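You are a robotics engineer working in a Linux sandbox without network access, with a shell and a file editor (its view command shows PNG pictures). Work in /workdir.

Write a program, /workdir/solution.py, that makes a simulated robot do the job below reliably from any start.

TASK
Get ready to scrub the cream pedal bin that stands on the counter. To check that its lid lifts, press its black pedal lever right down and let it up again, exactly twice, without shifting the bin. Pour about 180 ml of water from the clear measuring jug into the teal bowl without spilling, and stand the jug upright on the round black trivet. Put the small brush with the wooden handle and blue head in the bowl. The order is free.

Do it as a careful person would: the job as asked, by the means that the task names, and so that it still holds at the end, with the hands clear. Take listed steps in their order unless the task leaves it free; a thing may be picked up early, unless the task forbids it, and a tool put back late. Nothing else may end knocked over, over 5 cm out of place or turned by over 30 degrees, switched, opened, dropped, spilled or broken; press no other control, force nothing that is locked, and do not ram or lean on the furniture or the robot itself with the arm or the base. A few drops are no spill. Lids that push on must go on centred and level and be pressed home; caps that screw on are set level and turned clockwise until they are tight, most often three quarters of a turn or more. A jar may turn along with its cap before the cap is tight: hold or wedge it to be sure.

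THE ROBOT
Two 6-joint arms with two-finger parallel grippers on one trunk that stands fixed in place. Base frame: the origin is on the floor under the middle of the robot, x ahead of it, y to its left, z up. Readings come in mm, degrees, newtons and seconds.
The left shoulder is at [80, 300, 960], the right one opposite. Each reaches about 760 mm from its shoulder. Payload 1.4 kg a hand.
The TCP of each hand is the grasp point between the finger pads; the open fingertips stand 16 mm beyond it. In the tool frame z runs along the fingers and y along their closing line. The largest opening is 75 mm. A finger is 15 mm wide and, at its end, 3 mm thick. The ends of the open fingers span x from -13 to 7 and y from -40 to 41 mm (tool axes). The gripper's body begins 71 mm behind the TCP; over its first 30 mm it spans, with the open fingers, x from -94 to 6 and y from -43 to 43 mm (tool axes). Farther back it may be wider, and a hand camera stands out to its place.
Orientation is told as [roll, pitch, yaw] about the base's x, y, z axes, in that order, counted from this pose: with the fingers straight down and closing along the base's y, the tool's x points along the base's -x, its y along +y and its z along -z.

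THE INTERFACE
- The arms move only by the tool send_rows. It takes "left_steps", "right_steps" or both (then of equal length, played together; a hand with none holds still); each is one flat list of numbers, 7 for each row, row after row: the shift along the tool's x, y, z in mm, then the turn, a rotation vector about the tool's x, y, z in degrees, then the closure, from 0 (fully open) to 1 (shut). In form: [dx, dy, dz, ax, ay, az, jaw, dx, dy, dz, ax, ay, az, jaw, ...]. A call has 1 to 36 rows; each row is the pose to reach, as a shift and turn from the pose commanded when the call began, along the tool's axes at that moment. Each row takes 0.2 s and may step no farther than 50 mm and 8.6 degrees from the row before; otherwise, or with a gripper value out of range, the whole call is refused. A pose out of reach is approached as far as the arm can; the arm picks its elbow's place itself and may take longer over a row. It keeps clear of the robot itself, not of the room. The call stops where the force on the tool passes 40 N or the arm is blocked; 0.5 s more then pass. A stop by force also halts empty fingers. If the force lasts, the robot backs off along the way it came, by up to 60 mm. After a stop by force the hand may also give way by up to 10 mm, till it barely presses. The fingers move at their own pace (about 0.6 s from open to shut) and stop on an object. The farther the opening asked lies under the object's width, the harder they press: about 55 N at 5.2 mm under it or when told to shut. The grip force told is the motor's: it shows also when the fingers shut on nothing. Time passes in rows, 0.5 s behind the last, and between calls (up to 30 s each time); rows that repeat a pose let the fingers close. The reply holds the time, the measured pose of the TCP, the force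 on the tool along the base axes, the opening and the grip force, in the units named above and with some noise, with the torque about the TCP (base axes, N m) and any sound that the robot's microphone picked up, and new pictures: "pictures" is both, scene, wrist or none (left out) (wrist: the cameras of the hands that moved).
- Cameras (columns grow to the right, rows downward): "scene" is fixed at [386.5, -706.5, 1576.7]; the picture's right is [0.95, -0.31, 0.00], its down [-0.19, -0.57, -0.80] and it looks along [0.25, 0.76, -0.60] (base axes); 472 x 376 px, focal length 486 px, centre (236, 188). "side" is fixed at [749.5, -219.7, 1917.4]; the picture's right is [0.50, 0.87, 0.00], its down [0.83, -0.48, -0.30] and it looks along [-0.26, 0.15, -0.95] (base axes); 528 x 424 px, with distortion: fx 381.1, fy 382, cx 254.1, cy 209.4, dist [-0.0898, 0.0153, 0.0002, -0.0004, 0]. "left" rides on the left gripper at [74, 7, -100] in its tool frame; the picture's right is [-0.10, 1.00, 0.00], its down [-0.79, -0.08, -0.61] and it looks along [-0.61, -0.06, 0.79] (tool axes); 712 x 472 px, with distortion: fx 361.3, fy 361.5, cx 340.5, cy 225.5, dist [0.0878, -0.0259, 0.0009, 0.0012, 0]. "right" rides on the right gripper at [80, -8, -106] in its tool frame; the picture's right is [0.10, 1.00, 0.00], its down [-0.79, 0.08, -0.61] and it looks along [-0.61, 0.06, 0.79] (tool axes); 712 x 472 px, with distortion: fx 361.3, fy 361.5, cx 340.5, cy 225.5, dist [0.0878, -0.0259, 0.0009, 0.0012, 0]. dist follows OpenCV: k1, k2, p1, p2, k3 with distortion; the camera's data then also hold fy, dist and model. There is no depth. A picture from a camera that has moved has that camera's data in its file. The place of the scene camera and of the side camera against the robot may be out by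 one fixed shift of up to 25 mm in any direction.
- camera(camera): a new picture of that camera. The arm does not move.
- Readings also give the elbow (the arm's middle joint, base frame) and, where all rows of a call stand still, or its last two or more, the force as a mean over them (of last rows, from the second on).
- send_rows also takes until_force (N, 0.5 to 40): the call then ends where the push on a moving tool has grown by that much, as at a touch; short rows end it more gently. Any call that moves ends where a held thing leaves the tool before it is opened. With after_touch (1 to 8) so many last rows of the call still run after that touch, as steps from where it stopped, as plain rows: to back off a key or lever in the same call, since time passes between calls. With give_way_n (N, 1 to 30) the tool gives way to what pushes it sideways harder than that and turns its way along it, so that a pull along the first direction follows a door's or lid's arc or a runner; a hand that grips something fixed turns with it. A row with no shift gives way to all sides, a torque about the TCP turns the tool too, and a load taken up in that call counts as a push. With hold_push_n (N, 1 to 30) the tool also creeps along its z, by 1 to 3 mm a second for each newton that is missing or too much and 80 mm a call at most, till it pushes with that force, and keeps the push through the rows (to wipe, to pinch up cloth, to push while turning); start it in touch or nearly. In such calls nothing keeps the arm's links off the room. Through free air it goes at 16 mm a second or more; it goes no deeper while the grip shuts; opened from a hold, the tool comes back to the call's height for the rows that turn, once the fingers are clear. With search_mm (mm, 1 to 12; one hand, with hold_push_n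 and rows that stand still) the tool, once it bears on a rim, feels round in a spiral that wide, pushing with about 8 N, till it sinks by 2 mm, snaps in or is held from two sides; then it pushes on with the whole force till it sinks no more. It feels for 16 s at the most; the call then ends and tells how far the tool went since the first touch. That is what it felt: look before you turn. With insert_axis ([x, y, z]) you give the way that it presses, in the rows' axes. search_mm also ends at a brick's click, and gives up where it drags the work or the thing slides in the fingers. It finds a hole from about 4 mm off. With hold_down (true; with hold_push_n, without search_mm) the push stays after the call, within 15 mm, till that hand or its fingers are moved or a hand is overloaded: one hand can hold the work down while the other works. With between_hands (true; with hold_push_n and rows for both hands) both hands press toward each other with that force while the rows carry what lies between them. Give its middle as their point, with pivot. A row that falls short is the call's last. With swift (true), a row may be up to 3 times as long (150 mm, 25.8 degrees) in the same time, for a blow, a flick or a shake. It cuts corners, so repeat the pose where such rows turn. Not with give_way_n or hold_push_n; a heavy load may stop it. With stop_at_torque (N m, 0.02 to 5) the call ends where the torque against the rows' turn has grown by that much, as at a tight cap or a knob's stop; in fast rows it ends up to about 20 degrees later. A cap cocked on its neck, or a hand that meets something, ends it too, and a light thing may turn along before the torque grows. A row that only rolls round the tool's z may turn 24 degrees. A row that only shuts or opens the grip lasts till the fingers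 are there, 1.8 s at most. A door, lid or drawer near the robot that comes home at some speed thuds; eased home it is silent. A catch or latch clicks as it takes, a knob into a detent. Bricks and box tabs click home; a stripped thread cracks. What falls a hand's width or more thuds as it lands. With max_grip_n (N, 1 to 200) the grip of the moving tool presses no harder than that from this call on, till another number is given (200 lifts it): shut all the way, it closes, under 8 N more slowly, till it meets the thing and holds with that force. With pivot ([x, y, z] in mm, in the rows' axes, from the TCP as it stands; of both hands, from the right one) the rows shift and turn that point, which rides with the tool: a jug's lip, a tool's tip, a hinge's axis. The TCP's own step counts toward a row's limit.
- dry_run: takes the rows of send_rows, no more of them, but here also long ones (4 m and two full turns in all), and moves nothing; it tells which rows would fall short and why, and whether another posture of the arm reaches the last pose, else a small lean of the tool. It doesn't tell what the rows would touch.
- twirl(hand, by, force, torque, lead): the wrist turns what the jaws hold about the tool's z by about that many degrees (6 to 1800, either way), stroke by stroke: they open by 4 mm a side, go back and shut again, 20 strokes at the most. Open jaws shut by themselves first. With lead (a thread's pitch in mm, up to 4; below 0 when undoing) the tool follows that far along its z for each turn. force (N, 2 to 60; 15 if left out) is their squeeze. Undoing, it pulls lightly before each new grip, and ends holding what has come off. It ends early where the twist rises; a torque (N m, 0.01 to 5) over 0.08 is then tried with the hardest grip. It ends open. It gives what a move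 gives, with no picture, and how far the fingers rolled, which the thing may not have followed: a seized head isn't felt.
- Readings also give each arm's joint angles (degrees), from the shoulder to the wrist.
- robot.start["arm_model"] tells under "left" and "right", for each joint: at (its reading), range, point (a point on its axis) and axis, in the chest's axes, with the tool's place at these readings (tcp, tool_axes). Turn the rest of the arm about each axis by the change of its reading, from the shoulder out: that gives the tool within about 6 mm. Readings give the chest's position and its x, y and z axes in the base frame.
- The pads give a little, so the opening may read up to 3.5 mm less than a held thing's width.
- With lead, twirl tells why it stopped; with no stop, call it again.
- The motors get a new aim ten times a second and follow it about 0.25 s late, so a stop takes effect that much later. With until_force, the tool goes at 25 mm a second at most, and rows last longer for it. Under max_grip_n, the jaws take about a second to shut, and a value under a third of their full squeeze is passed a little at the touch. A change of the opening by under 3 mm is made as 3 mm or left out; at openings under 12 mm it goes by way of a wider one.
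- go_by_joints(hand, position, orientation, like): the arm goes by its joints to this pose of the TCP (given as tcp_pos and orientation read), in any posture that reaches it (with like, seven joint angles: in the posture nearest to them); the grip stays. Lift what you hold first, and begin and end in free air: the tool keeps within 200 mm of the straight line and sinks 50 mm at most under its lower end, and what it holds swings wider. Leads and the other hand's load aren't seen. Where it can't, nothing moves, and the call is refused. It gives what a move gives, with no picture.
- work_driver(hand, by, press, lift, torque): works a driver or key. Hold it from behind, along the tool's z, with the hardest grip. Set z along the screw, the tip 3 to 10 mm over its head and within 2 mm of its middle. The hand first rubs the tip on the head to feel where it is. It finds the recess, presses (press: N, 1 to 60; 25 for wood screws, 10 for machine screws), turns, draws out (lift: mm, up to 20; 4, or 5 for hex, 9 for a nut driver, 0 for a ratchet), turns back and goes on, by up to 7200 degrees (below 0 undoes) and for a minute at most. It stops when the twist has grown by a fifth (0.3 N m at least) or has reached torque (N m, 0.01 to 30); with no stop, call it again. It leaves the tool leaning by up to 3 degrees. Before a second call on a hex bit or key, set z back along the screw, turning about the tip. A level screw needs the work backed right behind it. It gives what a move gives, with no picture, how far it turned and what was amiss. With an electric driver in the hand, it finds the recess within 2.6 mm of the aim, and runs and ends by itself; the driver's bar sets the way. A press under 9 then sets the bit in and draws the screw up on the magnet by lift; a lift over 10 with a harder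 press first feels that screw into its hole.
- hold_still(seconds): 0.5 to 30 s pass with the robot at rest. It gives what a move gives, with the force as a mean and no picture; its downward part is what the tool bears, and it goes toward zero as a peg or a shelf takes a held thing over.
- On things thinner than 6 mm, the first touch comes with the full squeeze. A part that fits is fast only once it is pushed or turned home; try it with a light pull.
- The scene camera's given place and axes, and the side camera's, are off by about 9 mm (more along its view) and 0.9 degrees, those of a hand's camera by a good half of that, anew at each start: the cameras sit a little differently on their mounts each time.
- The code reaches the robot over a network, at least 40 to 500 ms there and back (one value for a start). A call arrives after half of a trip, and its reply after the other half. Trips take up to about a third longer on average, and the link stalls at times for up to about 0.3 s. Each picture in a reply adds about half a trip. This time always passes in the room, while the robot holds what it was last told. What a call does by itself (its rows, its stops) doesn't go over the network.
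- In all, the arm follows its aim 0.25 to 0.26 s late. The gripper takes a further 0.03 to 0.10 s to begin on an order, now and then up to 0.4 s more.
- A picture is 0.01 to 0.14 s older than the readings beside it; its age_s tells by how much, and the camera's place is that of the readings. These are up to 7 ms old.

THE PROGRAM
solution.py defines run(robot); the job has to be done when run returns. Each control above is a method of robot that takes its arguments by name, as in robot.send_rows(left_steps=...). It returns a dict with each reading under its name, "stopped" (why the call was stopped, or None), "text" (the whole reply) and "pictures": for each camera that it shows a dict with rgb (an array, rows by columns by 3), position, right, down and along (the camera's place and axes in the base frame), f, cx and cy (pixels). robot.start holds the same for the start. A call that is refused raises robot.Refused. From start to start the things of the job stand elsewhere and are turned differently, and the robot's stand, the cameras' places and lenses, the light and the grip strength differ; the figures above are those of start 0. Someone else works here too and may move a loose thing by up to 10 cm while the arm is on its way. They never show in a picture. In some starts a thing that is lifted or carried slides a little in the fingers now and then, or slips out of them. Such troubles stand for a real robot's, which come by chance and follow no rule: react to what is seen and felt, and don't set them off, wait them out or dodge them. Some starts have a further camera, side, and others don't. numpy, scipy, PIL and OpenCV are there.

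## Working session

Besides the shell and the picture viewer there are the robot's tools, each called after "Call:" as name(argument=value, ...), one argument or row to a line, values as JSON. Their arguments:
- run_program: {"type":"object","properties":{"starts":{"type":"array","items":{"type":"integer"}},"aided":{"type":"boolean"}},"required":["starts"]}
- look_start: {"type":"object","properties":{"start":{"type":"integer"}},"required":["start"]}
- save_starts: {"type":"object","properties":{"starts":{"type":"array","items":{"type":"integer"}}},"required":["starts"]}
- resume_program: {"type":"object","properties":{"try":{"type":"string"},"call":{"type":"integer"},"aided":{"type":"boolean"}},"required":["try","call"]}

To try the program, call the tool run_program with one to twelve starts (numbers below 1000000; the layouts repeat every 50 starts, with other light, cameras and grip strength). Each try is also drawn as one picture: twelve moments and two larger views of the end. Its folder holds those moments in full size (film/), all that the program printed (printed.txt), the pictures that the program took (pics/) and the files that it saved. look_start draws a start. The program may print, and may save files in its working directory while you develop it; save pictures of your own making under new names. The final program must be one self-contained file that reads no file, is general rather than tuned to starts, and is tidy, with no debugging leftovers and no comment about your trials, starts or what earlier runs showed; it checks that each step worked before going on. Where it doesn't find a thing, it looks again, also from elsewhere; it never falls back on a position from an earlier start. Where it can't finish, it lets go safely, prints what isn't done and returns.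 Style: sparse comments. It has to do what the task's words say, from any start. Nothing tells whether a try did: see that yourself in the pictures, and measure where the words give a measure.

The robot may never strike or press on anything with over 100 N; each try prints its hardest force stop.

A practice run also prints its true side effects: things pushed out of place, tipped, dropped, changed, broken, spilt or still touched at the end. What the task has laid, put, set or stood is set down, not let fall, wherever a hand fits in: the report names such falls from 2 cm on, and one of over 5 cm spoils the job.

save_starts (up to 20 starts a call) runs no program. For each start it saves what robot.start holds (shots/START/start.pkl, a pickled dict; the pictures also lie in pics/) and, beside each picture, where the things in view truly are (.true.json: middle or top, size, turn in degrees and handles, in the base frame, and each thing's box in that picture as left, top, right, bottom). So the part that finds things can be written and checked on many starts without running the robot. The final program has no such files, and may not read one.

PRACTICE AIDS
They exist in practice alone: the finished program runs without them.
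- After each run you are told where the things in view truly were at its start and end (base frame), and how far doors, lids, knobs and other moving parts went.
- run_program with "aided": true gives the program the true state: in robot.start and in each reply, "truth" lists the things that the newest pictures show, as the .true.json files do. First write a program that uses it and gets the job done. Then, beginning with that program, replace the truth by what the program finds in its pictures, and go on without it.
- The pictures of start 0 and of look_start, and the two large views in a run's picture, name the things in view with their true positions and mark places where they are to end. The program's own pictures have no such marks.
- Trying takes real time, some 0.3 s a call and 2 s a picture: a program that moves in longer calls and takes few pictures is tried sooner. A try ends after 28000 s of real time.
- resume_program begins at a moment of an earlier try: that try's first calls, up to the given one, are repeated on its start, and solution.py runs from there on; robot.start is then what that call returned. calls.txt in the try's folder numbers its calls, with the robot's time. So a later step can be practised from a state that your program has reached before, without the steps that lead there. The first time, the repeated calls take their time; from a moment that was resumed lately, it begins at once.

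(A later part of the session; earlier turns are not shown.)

Call:
run_program(
  starts=[101,103,106,107,109,110,111,112],
  aided=true,
)

```text
start 101: the program ran to its end; ended at 850 s after 345 calls; force stops 0; side effects: pastry brush on the floor; picture: runs/039_start101/film.png
truly, at the start (base frame, mm): pedal middle [570.0, 250.0, 954.0], turned to -0.0 degrees (shut 0.0, open 6.0); measuring jug middle [730.0, -165.0, 987.0], turned -90.0 degrees; teal bowl middle [630.0, 30.0, 949.0], turned -90.0 degrees; trivet top [551.0, -228.0, 933.0], turned -89.0 degrees; pastry brush middle [550.0, -48.0, 921.0], turned 0.0 degrees; trivet middle [551.0, -228.0, 924.0], turned -89.0 degrees; pedal bin middle [720.0, 250.0, 1087.0], turned -90.0 degrees; mushroom gills middle [571.0, -524.0, 940.0], turned -90.0 degrees; mushroom gills middle [563.0, -534.0, 940.0], turned -90.0 degrees; mushroom gills middle [590.0, -521.0, 940.0], turned -90.0 degrees; mushroom gills middle [562.0, -556.0, 940.0], turned -90.0 degrees; mushroom gills middle [609.0, -524.0, 940.0], turned -90.0 degrees; mushroom gills middle [566.0, -572.0, 940.0], turned -90.0 degrees; portobello mushroom middle [590.0, -550.0, 933.0], turned -90.0 degrees; mushroom stem middle [590.0, -550.0, 951.0], turned -90.0 degrees; mushroom gills middle [617.0, -534.0, 940.0], turned -90.0 degrees
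truly, at the end (base frame, mm): pedal middle [570.0, 250.0, 954.0], turned to -0.0 degrees (shut 0.0, open 6.0); measuring jug middle [722.0, -162.0, 987.0], turned -29.0 degrees; teal bowl middle [568.0, 85.0, 949.0], turned -88.0 degrees; trivet top [551.0, -228.0, 933.0], turned -89.0 degrees; pastry brush middle [203.0, -213.0, 33.0], turned 156.0 degrees; mushroom gills middle [563.0, -534.0, 940.0], turned -90.0 degrees; mushroom gills middle [562.0, -556.0, 940.0], turned -90.0 degrees; mushroom gills middle [571.0, -524.0, 940.0], turned -90.0 degrees; mushroom gills middle [566.0, -572.0, 940.0], turned -90.0 degrees; mushroom gills middle [590.0, -521.0, 940.0], turned -90.0 degrees; mushroom stem middle [590.0, -550.0, 951.0], turned -90.0 degrees; mushroom gills middle [578.0, -578.0, 940.0], turned -90.0 degrees; portobello mushroom middle [590.0, -550.0, 933.0], turned -90.0 degrees; mushroom gills middle [609.0, -524.0, 940.0], turned -90.0 degrees; trivet middle [551.0, -228.0, 924.0], turned -89.0 degrees; mushroom gills middle [602.0, -578.0, 940.0], turned -90.0 degrees
truly, parts that move: pedal turns from 0 (shut) to 6 (open) degrees: -0 at the start, -0 to -0 on the way, -0 at the end; pedal bin lid turns from 0 (shut) to 94 (open) degrees: -0 at the start, -0 to -0 on the way, -0 at the end; top kitchen unit drawer slides from 0 (shut) to 635 (open) mm: 0 at the start, 0 to 0 on the way, 0 at the end
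Not done: pouring 180 ml into the bowl (the jug's handle is out of reach)
Not done: standing the jug on the trivet (the jug's handle is out of reach)
Not done: getting the bowl's level to 180 ml (no water shows in the bowl)
Not done: putting the brush in the bowl (the brush is not to be seen)

start 103: the program ran to its end; ended at 680 s after 379 calls; force stops 0; side effects: none; picture: runs/039_start103/film.png
truly, at the start (base frame, mm): pedal middle [570.0, 250.0, 954.0], turned to -0.0 degrees (shut 0.0, open 6.0); measuring jug middle [742.0, -189.0, 987.0], turned -85.0 degrees; teal bowl middle [630.0, 30.0, 949.0], turned -90.0 degrees; trivet top [547.0, -275.0, 933.0], turned 76.0 degrees; pastry brush middle [559.0, -88.0, 921.0], turned -3.0 degrees; trivet middle [547.0, -275.0, 924.0], turned 76.0 degrees; pedal bin middle [720.0, 250.0, 1087.0], turned -90.0 degrees; mushroom gills middle [571.0, -524.0, 940.0], turned -90.0 degrees; mushroom gills middle [563.0, -534.0, 940.0], turned -90.0 degrees; mushroom gills middle [590.0, -521.0, 940.0], turned -90.0 degrees; mushroom gills middle [562.0, -556.0, 940.0], turned -90.0 degrees; mushroom gills middle [609.0, -524.0, 940.0], turned -90.0 degrees; mushroom gills middle [566.0, -572.0, 940.0], turned -90.0 degrees; portobello mushroom middle [590.0, -550.0, 933.0], turned -90.0 degrees; mushroom stem middle [590.0, -550.0, 951.0], turned -90.0 degrees; mushroom gills middle [617.0, -534.0, 940.0], turned -90.0 degrees
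truly, at the end (base frame, mm): pedal middle [570.0, 250.0, 954.0], turned to -0.0 degrees (shut 0.0, open 6.0); measuring jug middle [662.0, -178.0, 987.0], turned -33.0 degrees; teal bowl middle [630.0, 30.0, 949.0], turned -90.0 degrees; trivet top [547.0, -275.0, 933.0], turned 76.0 degrees; pastry brush middle [594.0, 53.0, 978.0], turned -30.0 degrees; mushroom gills middle [563.0, -534.0, 940.0], turned -90.0 degrees; mushroom gills middle [562.0, -556.0, 940.0], turned -90.0 degrees; mushroom gills middle [571.0, -524.0, 940.0], turned -90.0 degrees; mushroom gills middle [566.0, -572.0, 940.0], turned -90.0 degrees; mushroom gills middle [590.0, -521.0, 940.0], turned -90.0 degrees; trivet middle [547.0, -275.0, 924.0], turned 76.0 degrees; mushroom stem middle [590.0, -550.0, 951.0], turned -90.0 degrees; mushroom gills middle [578.0, -578.0, 940.0], turned -90.0 degrees; portobello mushroom middle [590.0, -550.0, 933.0], turned -90.0 degrees; mushroom gills middle [609.0, -524.0, 940.0], turned -90.0 degrees; mushroom gills middle [602.0, -578.0, 940.0], turned -90.0 degrees
truly, parts that move: pedal turns from 0 (shut) to 6 (open) degrees: -0 at the start, -0 to -0 on the way, -0 at the end; pedal bin lid turns from 0 (shut) to 94 (open) degrees: -0 at the start, -0 to -0 on the way, -0 at the end; top kitchen unit drawer slides from 0 (shut) to 635 (open) mm: 0 at the start, 0 to 0 on the way, 0 at the end; left pot cupboard door turns from 0 (shut) to 108 (open) degrees: 0 at the start, 0 to 0 on the way, 0 at the end
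Not done: standing the jug on the trivet (the jug's handle is out of reach)
The bowl holds about 181 ml.

start 106: the program ran to its end; ended at 840 s after 354 calls; force stops 0; side effects: pastry brush was dropped, not set down; pastry brush was let fall 99 cm into its place; picture: runs/039_start106/film.png
truly, at the start (base frame, mm): pedal middle [570.0, 250.0, 954.0], turned to -0.0 degrees (shut 0.0, open 6.0); measuring jug middle [730.0, -165.0, 987.0], turned -90.0 degrees; teal bowl middle [630.0, 30.0, 949.0], turned -90.0 degrees; trivet top [547.0, -199.0, 933.0], turned -169.0 degrees; pastry brush middle [550.0, -48.0, 921.0], turned 0.0 degrees; trivet middle [547.0, -199.0, 924.0], turned -169.0 degrees; pedal bin middle [720.0, 250.0, 1087.0], turned -90.0 degrees; front right burner knob middle [574.0, 620.0, 848.0], turned to 0.0 degrees (shut 0.0, open 190.0); top kitchen unit drawer middle [788.0, 244.0, 790.0], slid to 0.0 (shut 0.0, open 635.0); left pot cupboard door middle [517.0, -284.0, 518.0], turned to 0.0 degrees (shut 0.0, open 108.0)
truly, at the end (base frame, mm): pedal middle [570.0, 250.0, 954.0], turned to -0.0 degrees (shut 0.0, open 6.0); measuring jug middle [579.0, -208.0, 1005.0], turned -71.0 degrees; teal bowl middle [630.0, 30.0, 949.0], turned -90.0 degrees; trivet top [547.0, -199.0, 933.0], turned -169.0 degrees; pastry brush middle [163.0, 145.0, 51.0], turned -39.0 degrees; mushroom gills middle [563.0, -534.0, 940.0], turned -90.0 degrees; mushroom gills middle [562.0, -556.0, 940.0], turned -90.0 degrees; mushroom gills middle [571.0, -524.0, 940.0], turned -90.0 degrees; mushroom gills middle [566.0, -572.0, 940.0], turned -90.0 degrees; mushroom gills middle [590.0, -521.0, 940.0], turned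 -90.0 degrees; mushroom stem middle [590.0, -550.0, 951.0], turned -90.0 degrees; mushroom gills middle [578.0, -578.0, 940.0], turned -90.0 degrees; portobello mushroom middle [590.0, -550.0, 933.0], turned -90.0 degrees; mushroom gills middle [609.0, -524.0, 940.0], turned -90.0 degrees; mushroom gills middle [602.0, -578.0, 940.0], turned -90.0 degrees; mushroom gills middle [617.0, -534.0, 940.0], turned -90.0 degrees
truly, parts that move: pedal turns from 0 (shut) to 6 (open) degrees: -0 at the start, -0 to -0 on the way, -0 at the end; front right burner knob turns from 0 (shut) to 190 (open) degrees: 0 at the start, 0 to 0 on the way, 0 at the end; top kitchen unit drawer slides from 0 (shut) to 635 (open) mm: 0 at the start, 0 to 0 on the way, 0 at the end; left pot cupboard door turns from 0 (shut) to 108 (open) degrees: 0 at the start, 0 to 0 on the way, 0 at the end; pedal bin lid turns from 0 (shut) to 94 (open) degrees: -0 at the start, -0 to -0 on the way, -0 at the end; kitchen scale tare button slides from 0 (shut) to 2 (open) mm: -0 at the start, -0 to -0 on the way, -0 at the end; kitchen timer dial turns from 0 (shut) to 355 (open) degrees: 0 at the start, 0 to 0 on the way, 0 at the end; back right burner knob turns from 0 (shut) to 190 (open) degrees: 0 at the start, 0 to 0 on the way, 0 at the end
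The bowl holds about 175 ml.
Not done: putting the brush in the bowl (the brush is not to be seen)

start 107: the program ran to its end; ended at 672 s after 358 calls; force stops 0; side effects: none; picture: runs/039_start107/film.png
truly, at the start (base frame, mm): pedal middle [470.0, 250.0, 954.0], turned to -0.0 degrees (shut 0.0, open 6.0); measuring jug middle [630.0, -165.0, 987.0], turned -90.0 degrees; teal bowl middle [530.0, 30.0, 949.0], turned -90.0 degrees; trivet top [452.0, -214.0, 933.0], turned -179.0 degrees; pastry brush middle [450.0, -48.0, 921.0], turned 0.0 degrees; trivet middle [452.0, -214.0, 924.0], turned -179.0 degrees; mushroom gills middle [471.0, -524.0, 940.0], turned -90.0 degrees; mushroom gills middle [463.0, -534.0, 940.0], turned -90.0 degrees; mushroom gills middle [490.0, -521.0, 940.0], turned -90.0 degrees; mushroom gills middle [462.0, -556.0, 940.0], turned -90.0 degrees; mushroom gills middle [509.0, -524.0, 940.0], turned -90.0 degrees; mushroom gills middle [466.0, -572.0, 940.0], turned -90.0 degrees; portobello mushroom middle [490.0, -550.0, 933.0], turned -90.0 degrees; mushroom stem middle [490.0, -550.0, 951.0], turned -90.0 degrees; mushroom gills middle [517.0, -534.0, 940.0], turned -90.0 degrees; mushroom gills middle [478.0, -578.0, 940.0], turned -90.0 degrees
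truly, at the end (base frame, mm): pedal middle [470.0, 250.0, 954.0], turned to -0.0 degrees (shut 0.0, open 6.0); measuring jug middle [512.0, -190.0, 1005.0], turned -7.0 degrees; teal bowl middle [530.0, 30.0, 949.0], turned -91.0 degrees; trivet top [452.0, -214.0, 933.0], turned -179.0 degrees; pastry brush middle [493.0, 51.0, 978.0], turned -29.0 degrees; mushroom gills middle [463.0, -534.0, 940.0], turned -90.0 degrees; mushroom gills middle [471.0, -524.0, 940.0], turned -90.0 degrees; mushroom gills middle [462.0, -556.0, 940.0], turned -90.0 degrees; mushroom gills middle [490.0, -521.0, 940.0], turned -90.0 degrees; mushroom gills middle [466.0, -572.0, 940.0], turned -90.0 degrees; mushroom stem middle [490.0, -550.0, 951.0], turned -90.0 degrees; mushroom gills middle [509.0, -524.0, 940.0], turned -90.0 degrees; portobello mushroom middle [490.0, -550.0, 933.0], turned -90.0 degrees; mushroom gills middle [478.0, -578.0, 940.0], turned -90.0 degrees; mushroom gills middle [517.0, -534.0, 940.0], turned -90.0 degrees; mushroom gills middle [502.0, -578.0, 940.0], turned -90.0 degrees
truly, parts that move: pedal turns from 0 (shut) to 6 (open) degrees: -0 at the start, -0 to -0 on the way, -0 at the end; pedal bin lid turns from 0 (shut) to 94 (open) degrees: -0 at the start, -0 to -0 on the way, -0 at the end; kitchen timer dial turns from 0 (shut) to 355 (open) degrees: 0 at the start, 0 to 0 on the way, 0 at the end; top kitchen unit drawer slides from 0 (shut) to 635 (open) mm: 0 at the start, 0 to 0 on the way, 0 at the end; front right burner knob turns from 0 (shut) to 190 (open) degrees: 0 at the start, 0 to 0 on the way, 0 at the end; back right burner knob turns from 0 (shut) to 190 (open) degrees: 0 at the start, 0 to 0 on the way, 0 at the end
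Not done: standing the jug on the trivet (the jug's handle is out of reach)
The bowl holds about 176 ml.

start 109: the program ran to its end; ended at 608 s after 261 calls; force stops 0; side effects: pastry brush was dropped, not set down; pastry brush was let fall 5 cm into its place; picture: runs/039_start109/film.png
truly, at the start (base frame, mm): pedal middle [470.0, 250.0, 954.0], turned to -0.0 degrees (shut 0.0, open 6.0); measuring jug middle [630.0, -165.0, 987.0], turned -90.0 degrees; teal bowl middle [530.0, 30.0, 949.0], turned -90.0 degrees; trivet top [448.0, -199.0, 933.0], turned -100.0 degrees; pastry brush middle [450.0, -48.0, 921.0], turned 0.0 degrees; trivet middle [448.0, -199.0, 924.0], turned -100.0 degrees; portobello mushroom middle [490.0, -550.0, 933.0], turned -90.0 degrees; pedal bin middle [620.0, 250.0, 1087.0], turned -90.0 degrees; front right burner knob middle [474.0, 620.0, 848.0], turned to 0.0 degrees (shut 0.0, open 190.0); top kitchen unit drawer middle [688.0, 244.0, 790.0], slid to 0.0 (shut 0.0, open 635.0); left pot cupboard door middle [417.0, -284.0, 518.0], turned to 0.0 degrees (shut 0.0, open 108.0)
truly, at the end (base frame, mm): pedal middle [470.0, 250.0, 954.0], turned to -0.0 degrees (shut 0.0, open 6.0); measuring jug middle [468.0, -211.0, 1005.0], turned -52.0 degrees; teal bowl middle [530.0, 30.0, 949.0], turned -90.0 degrees; trivet top [448.0, -199.0, 933.0], turned -100.0 degrees; pastry brush middle [475.0, 35.0, 981.0], turned -25.0 degrees; mushroom gills middle [463.0, -534.0, 940.0], turned -90.0 degrees; mushroom gills middle [471.0, -524.0, 940.0], turned -90.0 degrees; mushroom gills middle [462.0, -556.0, 940.0], turned -90.0 degrees; mushroom gills middle [490.0, -521.0, 940.0],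 turned -90.0 degrees; mushroom gills middle [466.0, -572.0, 940.0], turned -90.0 degrees; mushroom stem middle [490.0, -550.0, 951.0], turned -90.0 degrees; portobello mushroom middle [490.0, -550.0, 933.0], turned -90.0 degrees; mushroom gills middle [509.0, -524.0, 940.0], turned -90.0 degrees; mushroom gills middle [478.0, -578.0, 940.0], turned -90.0 degrees; mushroom gills middle [517.0, -534.0, 940.0], turned -90.0 degrees; mushroom gills middle [502.0, -578.0, 940.0], turned -90.0 degrees
truly, parts that move: pedal turns from 0 (shut) to 6 (open) degrees: -0 at the start, -0 to -0 on the way, -0 at the end; front right burner knob turns from 0 (shut) to 190 (open) degrees: 0 at the start, 0 to 0 on the way, 0 at the end; top kitchen unit drawer slides from 0 (shut) to 635 (open) mm: 0 at the start, 0 to 0 on the way, 0 at the end; left pot cupboard door turns from 0 (shut) to 108 (open) degrees: 0 at the start, 0 to 0 on the way, 0 at the end; pedal bin lid turns from 0 (shut) to 94 (open) degrees: -0 at the start, -0 to -0 on the way, -0 at the end; kitchen timer dial turns from 0 (shut) to 355 (open) degrees: 0 at the start, 0 to 0 on the way, 0 at the end; back right burner knob turns from 0 (shut) to 190 (open) degrees: 0 at the start, 0 to 0 on the way, 0 at the end
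The bowl holds about 181 ml.

start 110: the program ran to its end; ended at 622 s after 335 calls; force stops 0; side effects: none; picture: runs/039_start110/film.png
truly, at the start (base frame, mm): pedal middle [470.0, 250.0, 954.0], turned to -0.0 degrees (shut 0.0, open 6.0); measuring jug middle [630.0, -165.0, 987.0], turned -90.0 degrees; teal bowl middle [530.0, 30.0, 949.0], turned -90.0 degrees; trivet top [451.0, -278.0, 933.0], turned -82.0 degrees; pastry brush middle [450.0, -48.0, 921.0], turned 0.0 degrees; mushroom gills middle [463.0, -534.0, 940.0], turned -90.0 degrees; mushroom gills middle [462.0, -556.0, 940.0], turned -90.0 degrees; mushroom gills middle [471.0, -524.0, 940.0], turned -90.0 degrees; mushroom gills middle [466.0, -572.0, 940.0], turned -90.0 degrees; mushroom gills middle [490.0, -521.0, 940.0], turned -90.0 degrees; mushroom stem middle [490.0, -550.0, 951.0], turned -90.0 degrees; portobello mushroom middle [490.0, -550.0, 933.0], turned -90.0 degrees; mushroom gills middle [478.0, -578.0, 940.0], turned -90.0 degrees; mushroom gills middle [509.0, -524.0, 940.0], turned -90.0 degrees; trivet middle [451.0, -278.0, 924.0], turned -82.0 degrees; mushroom gills middle [502.0, -578.0, 940.0], turned -90.0 degrees
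truly, at the end (base frame, mm): pedal middle [470.0, 250.0, 954.0], turned to -0.0 degrees (shut 0.0, open 6.0); measuring jug middle [479.0, -281.0, 1005.0], turned -46.0 degrees; teal bowl middle [530.0, 30.0, 949.0], turned -90.0 degrees; trivet top [451.0, -278.0, 933.0], turned -82.0 degrees; pastry brush middle [492.0, 53.0, 977.0], turned -29.0 degrees; mushroom gills middle [463.0, -534.0, 940.0], turned -90.0 degrees; mushroom gills middle [471.0, -524.0, 940.0], turned -90.0 degrees; mushroom gills middle [462.0, -556.0, 940.0], turned -90.0 degrees; mushroom gills middle [490.0, -521.0, 940.0], turned -90.0 degrees; mushroom gills middle [466.0, -572.0, 940.0], turned -90.0 degrees; mushroom stem middle [490.0, -550.0, 951.0], turned -90.0 degrees; portobello mushroom middle [490.0, -550.0, 933.0], turned -90.0 degrees; mushroom gills middle [509.0, -524.0, 940.0], turned -90.0 degrees; mushroom gills middle [478.0, -578.0, 940.0], turned -90.0 degrees; trivet middle [451.0, -278.0, 924.0], turned -82.0 degrees; mushroom gills middle [517.0, -534.0, 940.0], turned -90.0 degrees
truly, parts that move: pedal turns from 0 (shut) to 6 (open) degrees: -0 at the start, -0 to -0 on the way, -0 at the end; pedal bin lid turns from 0 (shut) to 94 (open) degrees: -0 at the start, -0 to -0 on the way, -0 at the end; kitchen timer dial turns from 0 (shut) to 355 (open) degrees: 0 at the start, 0 to 0 on the way, 0 at the end; top kitchen unit drawer slides from 0 (shut) to 635 (open) mm: 0 at the start, 0 to 0 on the way, 0 at the end; back right burner knob turns from 0 (shut) to 190 (open) degrees: 0 at the start, 0 to 0 on the way, 0 at the end
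The bowl holds about 182 ml.

start 111: the program ran to its end; ended at 709 s after 348 calls; force stops 3, the hardest at 40 N; side effects: pastry brush was dropped, not set down; pastry brush was let fall 8 cm into its place; picture: runs/039_start111/film.png
truly, at the start (base frame, mm): pedal middle [520.0, 300.0, 954.0], turned to -0.0 degrees (shut 0.0, open 6.0); measuring jug middle [699.0, -132.0, 987.0], turned -90.0 degrees; teal bowl middle [580.0, 80.0, 949.0], turned -90.0 degrees; trivet top [534.0, -170.0, 933.0], turned -179.0 degrees; pastry brush middle [500.0, 2.0, 921.0], turned 0.0 degrees; trivet middle [534.0, -170.0, 924.0], turned -179.0 degrees; mushroom gills middle [513.0, -484.0, 940.0], turned -90.0 degrees; mushroom gills middle [521.0, -474.0, 940.0], turned -90.0 degrees; mushroom gills middle [512.0, -506.0, 940.0], turned -90.0 degrees; mushroom gills middle [540.0, -471.0, 940.0], turned -90.0 degrees; mushroom gills middle [516.0, -522.0, 940.0], turned -90.0 degrees; mushroom gills middle [559.0, -474.0, 940.0], turned -90.0 degrees; portobello mushroom middle [540.0, -500.0, 933.0], turned -90.0 degrees; mushroom stem middle [540.0, -500.0, 951.0], turned -90.0 degrees; mushroom gills middle [528.0, -528.0, 940.0], turned -90.0 degrees; mushroom gills middle [567.0, -484.0, 940.0], turned -90.0 degrees
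truly, at the end (base frame, mm): pedal middle [520.0, 300.0, 954.0], turned to -0.0 degrees (shut 0.0, open 6.0); measuring jug middle [693.0, -125.0, 987.0], turned -48.0 degrees; teal bowl middle [580.0, 80.0, 949.0], turned -90.0 degrees; trivet top [534.0, -170.0, 933.0], turned -179.0 degrees; pastry brush middle [472.0, -52.0, 926.0], turned -16.0 degrees; mushroom gills middle [513.0, -484.0, 940.0], turned -90.0 degrees; mushroom gills middle [512.0, -506.0, 940.0], turned -90.0 degrees; mushroom gills middle [521.0, -474.0, 940.0], turned -90.0 degrees; mushroom gills middle [516.0, -522.0, 940.0], turned -90.0 degrees; mushroom stem middle [540.0, -500.0, 951.0], turned -90.0 degrees; mushroom gills middle [540.0, -471.0, 940.0], turned -90.0 degrees; mushroom gills middle [528.0, -528.0, 940.0], turned -90.0 degrees; portobello mushroom middle [540.0, -500.0, 933.0], turned -90.0 degrees; mushroom gills middle [559.0, -474.0, 940.0], turned -90.0 degrees; mushroom gills middle [552.0, -528.0, 940.0], turned -90.0 degrees; mushroom gills middle [567.0, -484.0, 940.0], turned -90.0 degrees
truly, parts that move: pedal turns from 0 (shut) to 6 (open) degrees: -0 at the start, -0 to -0 on the way, -0 at the end; pedal bin lid turns from 0 (shut) to 94 (open) degrees: -0 at the start, -0 to -0 on the way, -0 at the end; top kitchen unit drawer slides from 0 (shut) to 635 (open) mm: 0 at the start, 0 to 0 on the way, 0 at the end; front right burner knob turns from 0 (shut) to 190 (open) degrees: 0 at the start, 0 to 0 on the way, 0 at the end
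Not done: pouring 180 ml into the bowl (the jug's handle is out of reach)
Not done: standing the jug on the trivet (the jug's handle is out of reach)
Not done: getting the bowl's level to 180 ml (no water shows in the bowl)
Not done: putting the brush in the bowl (stopped in row 4 (left hand): the force on the tool passed its limit at 40 N (the readings are from after the stop); the commanded pose is now the measured one)

start 112: the program ran to its end; ended at 719 s after 351 calls; force stops 0; side effects: none; picture: runs/039_start112/film.png
truly, at the start (base frame, mm): pedal middle [520.0, 300.0, 954.0], turned to -0.0 degrees (shut 0.0, open 6.0); measuring jug middle [680.0, -115.0, 987.0], turned -90.0 degrees; teal bowl middle [580.0, 80.0, 949.0], turned -90.0 degrees; trivet top [493.0, -208.0, 933.0], turned 2.0 degrees; pastry brush middle [500.0, 2.0, 921.0], turned 0.0 degrees; trivet middle [493.0, -208.0, 924.0], turned 2.0 degrees; mushroom gills middle [513.0, -484.0, 940.0], turned -90.0 degrees; mushroom gills middle [521.0, -474.0, 940.0], turned -90.0 degrees; mushroom gills middle [512.0, -506.0, 940.0], turned -90.0 degrees; mushroom gills middle [540.0, -471.0, 940.0], turned -90.0 degrees; mushroom gills middle [516.0, -522.0, 940.0], turned -90.0 degrees; mushroom gills middle [559.0, -474.0, 940.0], turned -90.0 degrees; portobello mushroom middle [540.0, -500.0, 933.0], turned -90.0 degrees; mushroom stem middle [540.0, -500.0, 951.0], turned -90.0 degrees; mushroom gills middle [567.0, -484.0, 940.0], turned -90.0 degrees; mushroom gills middle [568.0, -506.0, 940.0], turned -90.0 degrees
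truly, at the end (base frame, mm): pedal middle [520.0, 300.0, 954.0], turned to -0.0 degrees (shut 0.0, open 6.0); measuring jug middle [523.0, -214.0, 1005.0], turned -62.0 degrees; teal bowl middle [580.0, 80.0, 949.0], turned -90.0 degrees; trivet top [493.0, -208.0, 933.0], turned 2.0 degrees; pastry brush middle [538.0, 95.0, 977.0], turned -20.0 degrees; mushroom gills middle [513.0, -484.0, 940.0], turned -90.0 degrees; mushroom gills middle [512.0, -506.0, 940.0], turned -90.0 degrees; mushroom gills middle [521.0, -474.0, 940.0], turned -90.0 degrees; mushroom gills middle [516.0, -522.0, 940.0], turned -90.0 degrees; mushroom stem middle [540.0, -500.0, 951.0], turned -90.0 degrees; mushroom gills middle [540.0, -471.0, 940.0], turned -90.0 degrees; mushroom gills middle [528.0, -528.0, 940.0], turned -90.0 degrees; portobello mushroom middle [540.0, -500.0, 933.0], turned -90.0 degrees; mushroom gills middle [559.0, -474.0, 940.0], turned -90.0 degrees; mushroom gills middle [552.0, -528.0, 940.0], turned -90.0 degrees; mushroom gills middle [567.0, -484.0, 940.0], turned -90.0 degrees
truly, parts that move: pedal turns from 0 (shut) to 6 (open) degrees: -0 at the start, -0 to -0 on the way, -0 at the end; pedal bin lid turns from 0 (shut) to 94 (open) degrees: -0 at the start, -0 to -0 on the way, -0 at the end; top kitchen unit drawer slides from 0 (shut) to 635 (open) mm: 0 at the start, 0 to 0 on the way, 0 at the end; front right burner knob turns from 0 (shut) to 190 (open) degrees: 0 at the start, 0 to 0 on the way, 0 at the end
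The bowl holds about 188 ml.
```

```bash
cd /workdir && for s in 101 103 107 111; do echo == $s; grep "TROUBLE\|take_\|find jug\|gripped\|pour \|stand \|find trivet" runs/039_start$s/notes.txt | sed 's/\[[-0-9. ]*\] TRUE/TRUE/' | cut -c1-130 | awk '/out of reach/{n++} n<1||/brush/' | head -24; done
```

```text
== 101
32/13 find jug <730.5 -149.7 914.9 y88.9 t0.0> 0.48 TRUE<730 -148 915 y90 t0>
32/13 take_jug [-127.2 -26.0 -135.8 17.7] 
44/15 gripped jug 9.4 <-95.5 8.8 79.4 y88.0 t112.0> TRUE<730 -148 916 y90 t1>
55/16 pour <-0.0 -0.0 0.0 y110.0 t0.0> 37.5 
62/17 INJECT TROUBLE jug 0.54 TRUE<701 -142 956 y99 t2>
64/17 AFTER TROUBLE jug 0.00 TRUE<709 -161 915 y152 t0>
65/17 TROUBLE the jug slipped from the fingers 
76/21 find jug <709.4 -155.2 915.3 y151.1 t0.0> 0.47 TRUE<708 -154 915 y151 t0>
80/23 find jug <709.7 -155.0 915.1 y150.8 t0.0> 0.36 TRUE<708 -154 915 y151 t0>
80/23 take_jug [-58.8 -84.8 -125.1 -26.0] 
178/67 take_brush left 42.4 -135.0 55.0 True 
193/69 gripped brush 16.1 <-143.6 -0.5 14.7 y-179.9 t124.4> TRUE<624 -48 916 y0 t0>
197/70 INJECT TROUBLE brush 0.21 TRUE<583 -90 1028 y-15 t1>
199/70 AFTER TROUBLE brush 0.00 TRUE<409 -74 912 y-9 t179>
200/70 TROUBLE the brush slipped from the fingers 
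219/78 take_brush left 38.4 -135.0 45.0 True 
230/80 gripped brush 16.1 <-142.7 -0.1 13.3 y179.8 t134.8> TRUE<409 -76 912 y-8 t179>
233/81 INJECT TROUBLE brush 0.51 TRUE<430 26 998 y-14 t180>
235/81 AFTER TROUBLE brush 0.00 TRUE<267 -240 5 y154 t162>
236/81 TROUBLE the brush slipped from the fingers 
263/93 TROUBLE the brush is not to be seen 
289/105 TROUBLE the brush is not to be seen 
315/117 TROUBLE the brush is not to be seen 
341/129 TROUBLE the brush is not to be seen 
== 103
32/13 find jug <734.9 -173.7 913.2 y94.0 t0.0> 0.45 TRUE<741 -173 915 y95 t0>
32/13 take_jug [-124.4 -26.0 -135.1 16.0] 
48/15 gripped jug 9.8 <-94.3 6.6 81.3 y87.8 t111.5> TRUE<742 -173 916 y95 t1>
60/16 pour <-0.0 -0.0 0.0 y110.0 t0.0> 23.4 
65/17 INJECT TROUBLE jug 0.33 TRUE<730 -173 922 y94 t7>
67/17 AFTER TROUBLE jug 0.00 TRUE<730 -181 915 y113 t0>
68/17 TROUBLE the jug slipped from the fingers 
79/21 find jug <724.4 -182.7 913.8 y112.9 t0.0> 0.44 TRUE<730 -181 915 y113 t0>
83/23 find jug <724.3 -182.5 913.8 y112.6 t0.0> 0.45 TRUE<730 -181 915 y113 t0>
83/23 take_jug [-114.6 -33.5 -133.8 17.2] 
97/25 gripped jug 9.8 <-94.4 9.2 67.1 y86.8 t113.5> TRUE<731 -182 916 y113 t1>
109/26 pour <-0.0 -0.0 0.0 y110.0 t0.0> 24.2 
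167/31 stand <9.0 0.0 933.0 y110.0 t0.0> 50.0 
168/31 INJECT TROUBLE jug 0.30 TRUE<650 -172 953 y109 t1>
170/31 AFTER TROUBLE jug 0.00 TRUE<648 -169 915 y147 t0>
171/31 TROUBLE the jug slipped from the fingers 
178/33 find jug <645.4 -170.4 914.4 y145.7 t0.0> 0.34 TRUE<648 -169 915 y147 t0>
182/35 find jug <645.2 -170.1 914.5 y145.7 t0.0> 0.36 TRUE<648 -169 915 y147 t0>
182/35 take_jug [-65.7 -85.4 -128.8 -26.0] 
216/49 take_brush left 47.5 -135.0 55.0 True 
230/51 gripped brush 16.0 <-141.6 -1.2 15.4 y-179.4 t124.0> TRUE<633 -93 916 y-3 t0>
233/52 INJECT TROUBLE brush 0.16 TRUE<646 -64 983 y0 t3>
235/52 AFTER TROUBLE brush 0.00 TRUE<500 -107 913 y20 t179>
236/52 TROUBLE the brush slipped from the fingers 
== 107
32/13 find jug <634.0 -160.7 914.4 y88.3 t0.0> 0.44 TRUE<630 -148 915 y90 t0>
32/13 take_jug [-127.4 -26.0 -138.6 16.3] 
46/15 gripped jug 9.6 <-96.1 8.6 82.8 y87.3 t111.5> TRUE<630 -148 916 y90 t1>
58/16 pour <-0.0 -0.0 0.0 y130.0 t0.0> 43.1 
61/17 INJECT TROUBLE jug 0.55 TRUE<629 -118 952 y111 t1>
63/17 AFTER TROUBLE jug 0.00 TRUE<631 -127 915 y140 t0>
64/17 TROUBLE the jug slipped from the fingers 
75/21 find jug <635.5 -137.7 914.7 y138.3 t0.0> 0.48 TRUE<630 -125 915 y140 t0>
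79/23 find jug <635.5 -138.2 914.9 y138.1 t0.0> 0.40 TRUE<630 -125 915 y140 t0>
79/23 take_jug [-88.6 -66.2 -132.8 35.7] 
95/25 gripped jug 9.6 <-96.1 8.1 80.4 y86.5 t111.8> TRUE<629 -125 916 y140 t1>
97/26 pour <-0.0 -0.0 0.0 y130.0 t0.0> 43.1 
150/31 stand <9.0 0.0 933.0 y130.0 t0.0> 50.0 
151/31 INJECT TROUBLE jug 0.50 TRUE<550 -153 955 y128 t0>
153/31 AFTER TROUBLE jug 0.00 TRUE<577 -164 996 y-45 t15>
154/31 TROUBLE the jug slipped from the fingers 
161/33 find jug <587.5 -158.1 931.8 y133.4 t3.2> 0.21 TRUE<577 -164 996 y-45 t15>
165/35 find jug <555.3 -170.8 926.5 y133.1 t14.9> 0.30 TRUE<577 -164 996 y-45 t15>
169/37 find jug <554.2 -172.8 926.6 y132.8 t15.1> 0.32 TRUE<577 -164 996 y-45 t15>
169/37 take_jug [-137.3 -52.2 -155.6 38.0] 
180/39 gripped jug 9.6 <-95.9 8.2 78.9 y88.1 t112.1> TRUE<577 -164 996 y-45 t15>
182/40 stand <9.0 0.0 933.0 y140.0 t0.0> 49.9 
185/40 INJECT TROUBLE jug 0.62 TRUE<500 -187 964 y137 t7>
187/40 AFTER TROUBLE jug 0.00 TRUE<496 -188 933 y173 t0>
== 111
32/13 find jug <701.2 -107.7 914.8 y89.3 t0.0> 0.47 TRUE<699 -116 915 y90 t0>
32/13 take_jug [-128.5 -26.0 -136.1 17.2] 
45/15 gripped jug 9.6 <-95.5 8.3 85.4 y87.3 t111.3> TRUE<699 -114 916 y90 t0>
47/16 pour <-0.0 -0.0 0.0 y120.0 t0.0> 35.0 
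51/17 INJECT TROUBLE jug 0.45 TRUE<673 -96 951 y102 t2>
53/17 AFTER TROUBLE jug 0.00 TRUE<682 -113 915 y132 t0>
54/17 TROUBLE the jug slipped from the fingers 
65/21 find jug <685.4 -104.8 914.5 y132.6 t0.0> 0.46 TRUE<682 -113 915 y132 t0>
69/23 find jug <685.0 -104.5 914.5 y132.5 t0.0> 0.48 TRUE<682 -113 915 y132 t0>
69/23 take_jug [-101.8 -42.2 -132.3 -26.0] 
170/67 take_brush left 36.0 -135.0 45.0 True 
182/69 gripped brush 15.9 <-142.2 -0.3 16.8 y-179.9 t134.9> TRUE<574 2 916 y0 t0>
186/70 INJECT TROUBLE brush 0.21 TRUE<573 -17 1000 y-16 t1>
188/70 AFTER TROUBLE brush 0.00 TRUE<413 -13 913 y-12 t179>
189/70 TROUBLE the brush slipped from the fingers 
204/76 take_brush left 35.9 -135.0 45.0 True 
218/78 gripped brush 15.9 <-141.7 0.0 16.9 y-180.0 t135.0> TRUE<413 -13 913 y-12 t179>
222/79 INJECT TROUBLE brush 0.33 TRUE<426 28 995 y-14 t179>
224/79 AFTER TROUBLE brush 0.00 TRUE<416 -36 875 y-16 t142>
225/79 TROUBLE the brush slipped from the fingers 
248/89 take_brush left 35.7 -135.0 45.0 True 
274/95 take_brush left 25.5 -135.0 45.0 True 
299/101 take_brush left 21.4 -135.0 45.0 True 
326/107 take_brush left 22.6 -115.0 45.0 True 
```

```bash
cd /workdir && sed -n '/^225/,$p' runs/039_start111/notes.txt | grep -v "route\|relocate\|look_at\|bowl <" | sed 's/\[[-0-9. ]*\] TRUE/TRUE/' | cut -c1-150 | head -32; for s in 103 106 107 109 110 112; do echo == $s; grep "T TROUBLE\|R TROUBLE\|in bowl" runs/039_start$s/notes.txt | sed 's/TROUBLE//;s/TRUE//' | cut -d' ' -f2- | cut -c1-100 | paste - -; done; grep -A12 "left the tool" runs/038_start127/notes.txt | grep "brush <" | head -1;  grep "gripped brush\|find brush" runs/038_start127/notes.txt | sed 's/.*TRUE//'; grep "jug <.*TRUE" runs/032_start105/notes.txt | sed 's/.*TRUE//' | uniq | head
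```

```text
225/79 TROUBLE the brush slipped from the fingers 
228/79 STEP putting the brush in the bowl 
236/83 leaning brush <559.7 -73.8 914.0 y-16.9 t6.2> 0.26 0.24 TRUE<416 -36 875 y-16 t142>
236/83 on bowl brush <559.7 -73.8 914.0 y-16.9 t6.2> 0.26 0.24 TRUE<416 -36 875 y-16 t142>
236/83 find brush <559.8 -72.2 915.7 y-16.4 t0.0> 0.24 TRUE<416 -36 875 y-16 t142>
240/85 leaning brush <550.7 -68.9 921.7 y-16.1 t5.3> 0.25 0.23 TRUE<416 -36 875 y-16 t142>
240/85 on bowl brush <550.7 -68.9 921.7 y-16.1 t5.3> 0.25 0.23 TRUE<416 -36 875 y-16 t142>
240/85 find brush <550.1 -68.9 917.7 y-16.3 t0.0> 0.23 TRUE<416 -36 875 y-16 t142>
244/87 leaning brush <547.9 -69.3 926.1 y-15.3 t9.7> 0.27 0.21 TRUE<416 -36 875 y-16 t142>
244/87 on bowl brush <547.9 -69.3 926.1 y-15.3 t9.7> 0.27 0.21 TRUE<416 -36 875 y-16 t142>
244/87 find brush <547.9 -69.3 926.1 y-15.3 t9.7> 0.27 TRUE<416 -36 875 y-16 t142>
248/89 leaning brush <546.0 -69.7 926.8 y-16.3 t18.4> 0.29 0.29 TRUE<416 -36 875 y-16 t142>
248/89 on bowl brush <546.0 -69.7 926.8 y-16.3 t18.4> 0.29 0.29 TRUE<416 -36 875 y-16 t142>
248/89 find brush <546.0 -69.7 926.8 y-16.3 t18.4> 0.29 TRUE<416 -36 875 y-16 t142>
248/89 in bowl brush <546.0 -69.7 926.8 y-16.3 t18.4> TRUE<416 -36 875 y-16 t142>
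248/89 take_brush left 35.7 -135.0 45.0 True 
251/90 confirm brush <542.0 -66.6 927.8 y-15.4 t23.6> 0.34 5.6 TRUE<416 -36 875 y-16 t142>
251/90 approach brush <545.2 -68.2 927.2 y-15.2 t27.1> TRUE<416 -36 875 y-16 t142>
253/91 confirm brush <542.6 -67.5 928.3 y-15.3 t28.6> 0.35 3.0 TRUE<416 -36 875 y-16 t142>
253/91 approach brush <542.1 -67.6 927.9 y-15.5 t30.2> TRUE<416 -36 875 y-16 t142>
263/91 TROUBLE the left arm does not get to its aim 
266/91 STEP putting the brush in the bowl 
274/95 find brush <545.1 -68.4 928.4 y-15.3 t33.2> 0.40 TRUE<416 -36 875 y-16 t142>
274/95 in bowl brush <545.1 -68.4 928.4 y-15.3 t33.2> TRUE<416 -36 875 y-16 t142>
274/95 take_brush left 25.5 -135.0 45.0 True 
277/96 confirm brush <542.2 -68.2 928.1 y-15.5 t34.2> 0.40 3.8 TRUE<416 -36 875 y-16 t142>
277/96 approach brush <545.2 -68.8 927.8 y-15.2 t34.4> TRUE<416 -36 875 y-16 t142>
286/97 confirm brush <543.3 -68.9 927.7 y-15.4 t35.4> 0.37 2.1 TRUE<416 -36 875 y-16 t142>
286/97 approach brush <542.7 -68.7 927.8 y-15.5 t36.3> TRUE<416 -36 875 y-16 t142>
287/97 STOPPED stopped in row 2 (left hand): the force on the tool passed its limit at 40 N (the readings are from after the stop); the commanded pose
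288/97 TROUBLE stopped in row 2 (left hand): the force on the tool passed its limit at 40 N (the readings are from after the stop); the commanded pose
291/97 STEP putting the brush in the bowl 
== 103
INJECT  jug 0.33 <730 -173 922 y94 t7>	AFTER  jug 0.00 <730 -181 915 y113 t0>
INJECT  jug 0.30 <650 -172 953 y109 t1>	AFTER  jug 0.00 <648 -169 915 y147 t0>
in bowl brush <626.9 -93.3 915.5 y-3.7 t0.0> [-172.1 -111.2 10.8] <633 -92 916 y-3 t0>	INJECT  brush 0.16 <646 -64 983 y0 t3>
AFTER  brush 0.00 <500 -107 913 y20 t179>	in bowl brush <633.4 -57.8 915.5 y19.7 t0.0> [-157.9 -144.6 13.1] <500 -107 913 y20 t179>
in bowl brush <651.7 -74.6 915.3 y19.3 t0.0> [44.7 -96.4 12.0] <519 -122 913 y19 t179>	INJECT  brush 0.50 <521 -79 996 y19 t179>
AFTER  brush 0.00 <673 -101 916 y-4 t0>	in bowl brush <665.8 -102.5 915.3 y-4.2 t0.0> [-134.5 -117.8 12.0] <673 -101 916 y-4 t0>
INJECT  brush 0.63 <656 -16 993 y-16 t2>	AFTER  brush 0.00 <656 -16 982 y-16 t0>
in bowl brush <650.9 -18.3 980.2 y-16.2 t3.0> [44.9 -52.0 76.3] <656 -16 982 y-16 t0>	in bowl brush <648.7 16.9 949.1 y-30.0 t17.7> [41.1 -22.8 39.2] <655 18 950 y-30 t18>
== 106
INJECT  jug 0.49 <702 -145 952 y97 t5>	AFTER  jug 0.00 <710 -158 915 y119 t0>
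INJECT  jug 0.94 <572 -187 949 y110 t1>	AFTER  jug 9.8 <574 -187 934 y116 t0>
in bowl brush <621.5 -56.2 915.0 y-0.7 t0.0> [-184.0 -75.2 11.9] <624 -48 916 y0 t0>	INJECT  brush 0.37 <539 -64 1046 y-13 t1>
AFTER  brush 0.00 <105 192 44 y-39 t179>	
== 107
INJECT  jug 0.55 <629 -118 952 y111 t1>	AFTER  jug 0.00 <631 -127 915 y140 t0>
INJECT  jug 0.50 <550 -153 955 y128 t0>	AFTER  jug 0.00 <577 -164 996 y-45 t15>
INJECT  jug 0.62 <500 -187 964 y137 t7>	AFTER  jug 0.00 <496 -188 933 y173 t0>
in bowl brush <528.8 -57.2 915.8 y-1.0 t0.0> [-183.8 -74.1 11.5] <524 -48 916 y0 t0>	INJECT  brush 0.31 <490 -45 1030 y-19 t0>
AFTER  brush 0.00 <336 -89 913 y12 t179>	in bowl brush <486.0 -66.0 914.3 y11.0 t0.0> [-223.8 -119.9 10.8] <336 -89 913 y12 t179>
INJECT  brush 0.44 <372 -67 999 y13 t178>	AFTER  brush 0.00 <497 -98 914 y-8 t0>
in bowl brush <502.6 -106.6 914.7 y-9.2 t0.0> [-16.0 -130.9 11.9] <497 -98 914 y-8 t0>	INJECT  brush 0.57 <510 -1 1027 y-8 t1>
AFTER  brush 0.00 <456 -24 914 y-20 t0>	in bowl brush <463.8 -32.4 914.2 y-21.1 t0.0> [-237.8 10.0 11.0] <456 -24 914 y-20 t0>
in bowl brush <561.1 7.4 950.1 y-29.9 t16.7> [41.5 -23.6 40.5] <555 17 951 y-29 t17>	
== 109
INJECT  jug 0.44 <614 -137 949 y101 t2>	AFTER  jug 0.00 <622 -149 915 y121 t0>
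INJECT  jug 0.28 <571 -140 955 y118 t0>	AFTER  jug 0.00 <590 -164 995 y-54 t12>
INJECT  jug 0.07 <564 -172 1030 y-54 t11>	AFTER  jug 0.00 <578 -177 996 y-51 t18>
in bowl brush <530.0 -47.6 914.9 y0.3 t0.0> [-182.6 -78.1 12.3] <524 -48 916 y0 t0>	INJECT  brush 0.40 <545 -51 1050 y-17 t0>
AFTER  brush 0.00 <524 -114 916 y-40 t0>	in bowl brush <530.3 -112.7 914.7 y-39.5 t0.0> [-142.3 -31.2 11.7] <524 -114 916 y-40 t0>
INJECT  brush 0.56 <536 -5 1030 y-27 t0>	AFTER  brush 0.00 <523 13 924 y-25 t44>
in bowl brush <538.5 4.6 945.5 y-25.3 t37.9> [23.5 -29.4 31.9] <523 13 924 y-25 t44>	
== 110
INJECT  jug 0.17 <616 -144 948 y96 t2>	AFTER  jug 0.00 <623 -156 915 y131 t0>
INJECT  jug 0.48 <553 -182 958 y127 t0>	AFTER  jug 0.00 <563 -186 915 y144 t0>
INJECT  jug 0.92 <472 -262 965 y130 t0>	AFTER  jug 8.4 <475 -260 934 y136 t1>
in bowl brush <515.6 -47.7 914.6 y-0.1 t0.0> [13.2 -78.3 11.2] <524 -48 916 y0 t0>	INJECT  brush 0.32 <530 -58 1003 y-20 t1>
AFTER  brush 0.00 <527 -45 916 y-5 t0>	in bowl brush <519.5 -45.3 914.6 y-4.8 t0.0> [16.5 -77.5 11.9] <527 -45 916 y-5 t0>
INJECT  brush 0.55 <524 -53 1004 y-23 t1>	AFTER  brush 0.00 <467 -139 914 y-44 t0>
in bowl brush <460.1 -138.2 914.7 y-43.7 t0.0> [-189.4 -47.9 11.9] <467 -139 914 y-44 t0>	INJECT  brush 0.71 <523 -35 1003 y-36 t1>
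AFTER  brush 0.00 <523 -35 979 y-36 t2>	in bowl brush <500.2 -52.9 981.3 y-52.4 t3.4> [-128.2 55.2 75.6] <508 -51 979 y-52 t2>
in bowl brush <544.5 19.2 946.7 y-29.6 t18.7> [40.8 -22.4 36.2] <553 19 947 y-29 t19>	
== 112
INJECT  jug 0.49 <662 -87 951 y101 t2>	AFTER  jug 0.00 <674 -98 915 y129 t0>
INJECT  jug 0.84 <532 -179 952 y119 t1>	AFTER  jug 8.6 <542 -173 934 y119 t0>
in bowl brush <568.1 1.8 915.5 y0.0 t0.0> [12.1 -76.7 13.2] <574 2 916 y0 t0>	INJECT  brush 0.24 <563 -7 1001 y-16 t1>
AFTER  brush 0.00 <522 -71 914 y-21 t0>	in bowl brush <516.8 -71.1 915.0 y-21.6 t0.0> [-40.4 -157.3 12.4] <522 -71 914 y-21 t0>
INJECT  brush 0.36 <544 -32 1000 y-21 t1>	AFTER  brush 0.00 <398 -20 913 y-15 t179>
in bowl brush <534.7 -58.2 914.9 y-14.9 t0.0> [-21.5 -142.3 11.8] <398 -20 913 y-15 t179>	INJECT  brush 0.46 <434 67 1038 y-18 t179>
AFTER  brush 0.00 <378 11 912 y-40 t179>	in bowl brush <487.1 -83.8 914.9 y-39.7 t0.0> [-222.8 -51.4 11.3] <378 11 912 y-40 t179>
in bowl brush <498.7 -60.5 915.1 y-29.6 t0.0> [-59.7 -149.3 12.3] <374 12 912 y-29 t179>	in bowl brush <596.6 70.2 949.6 y-20.3 t18.2> [40.6 -16.1 39.7] <472 119 950 y-20 t163>
<474 -98 916 y0 t0>
<474 -98 916 y0 t0>
<460 -129 916 y-14 t0>
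<459 -130 916 y-15 t0>
<737 -283 915 y-83 t0>
<722 -287 939 y-84 t3>
<549 -78 928 y-80 t8>
```

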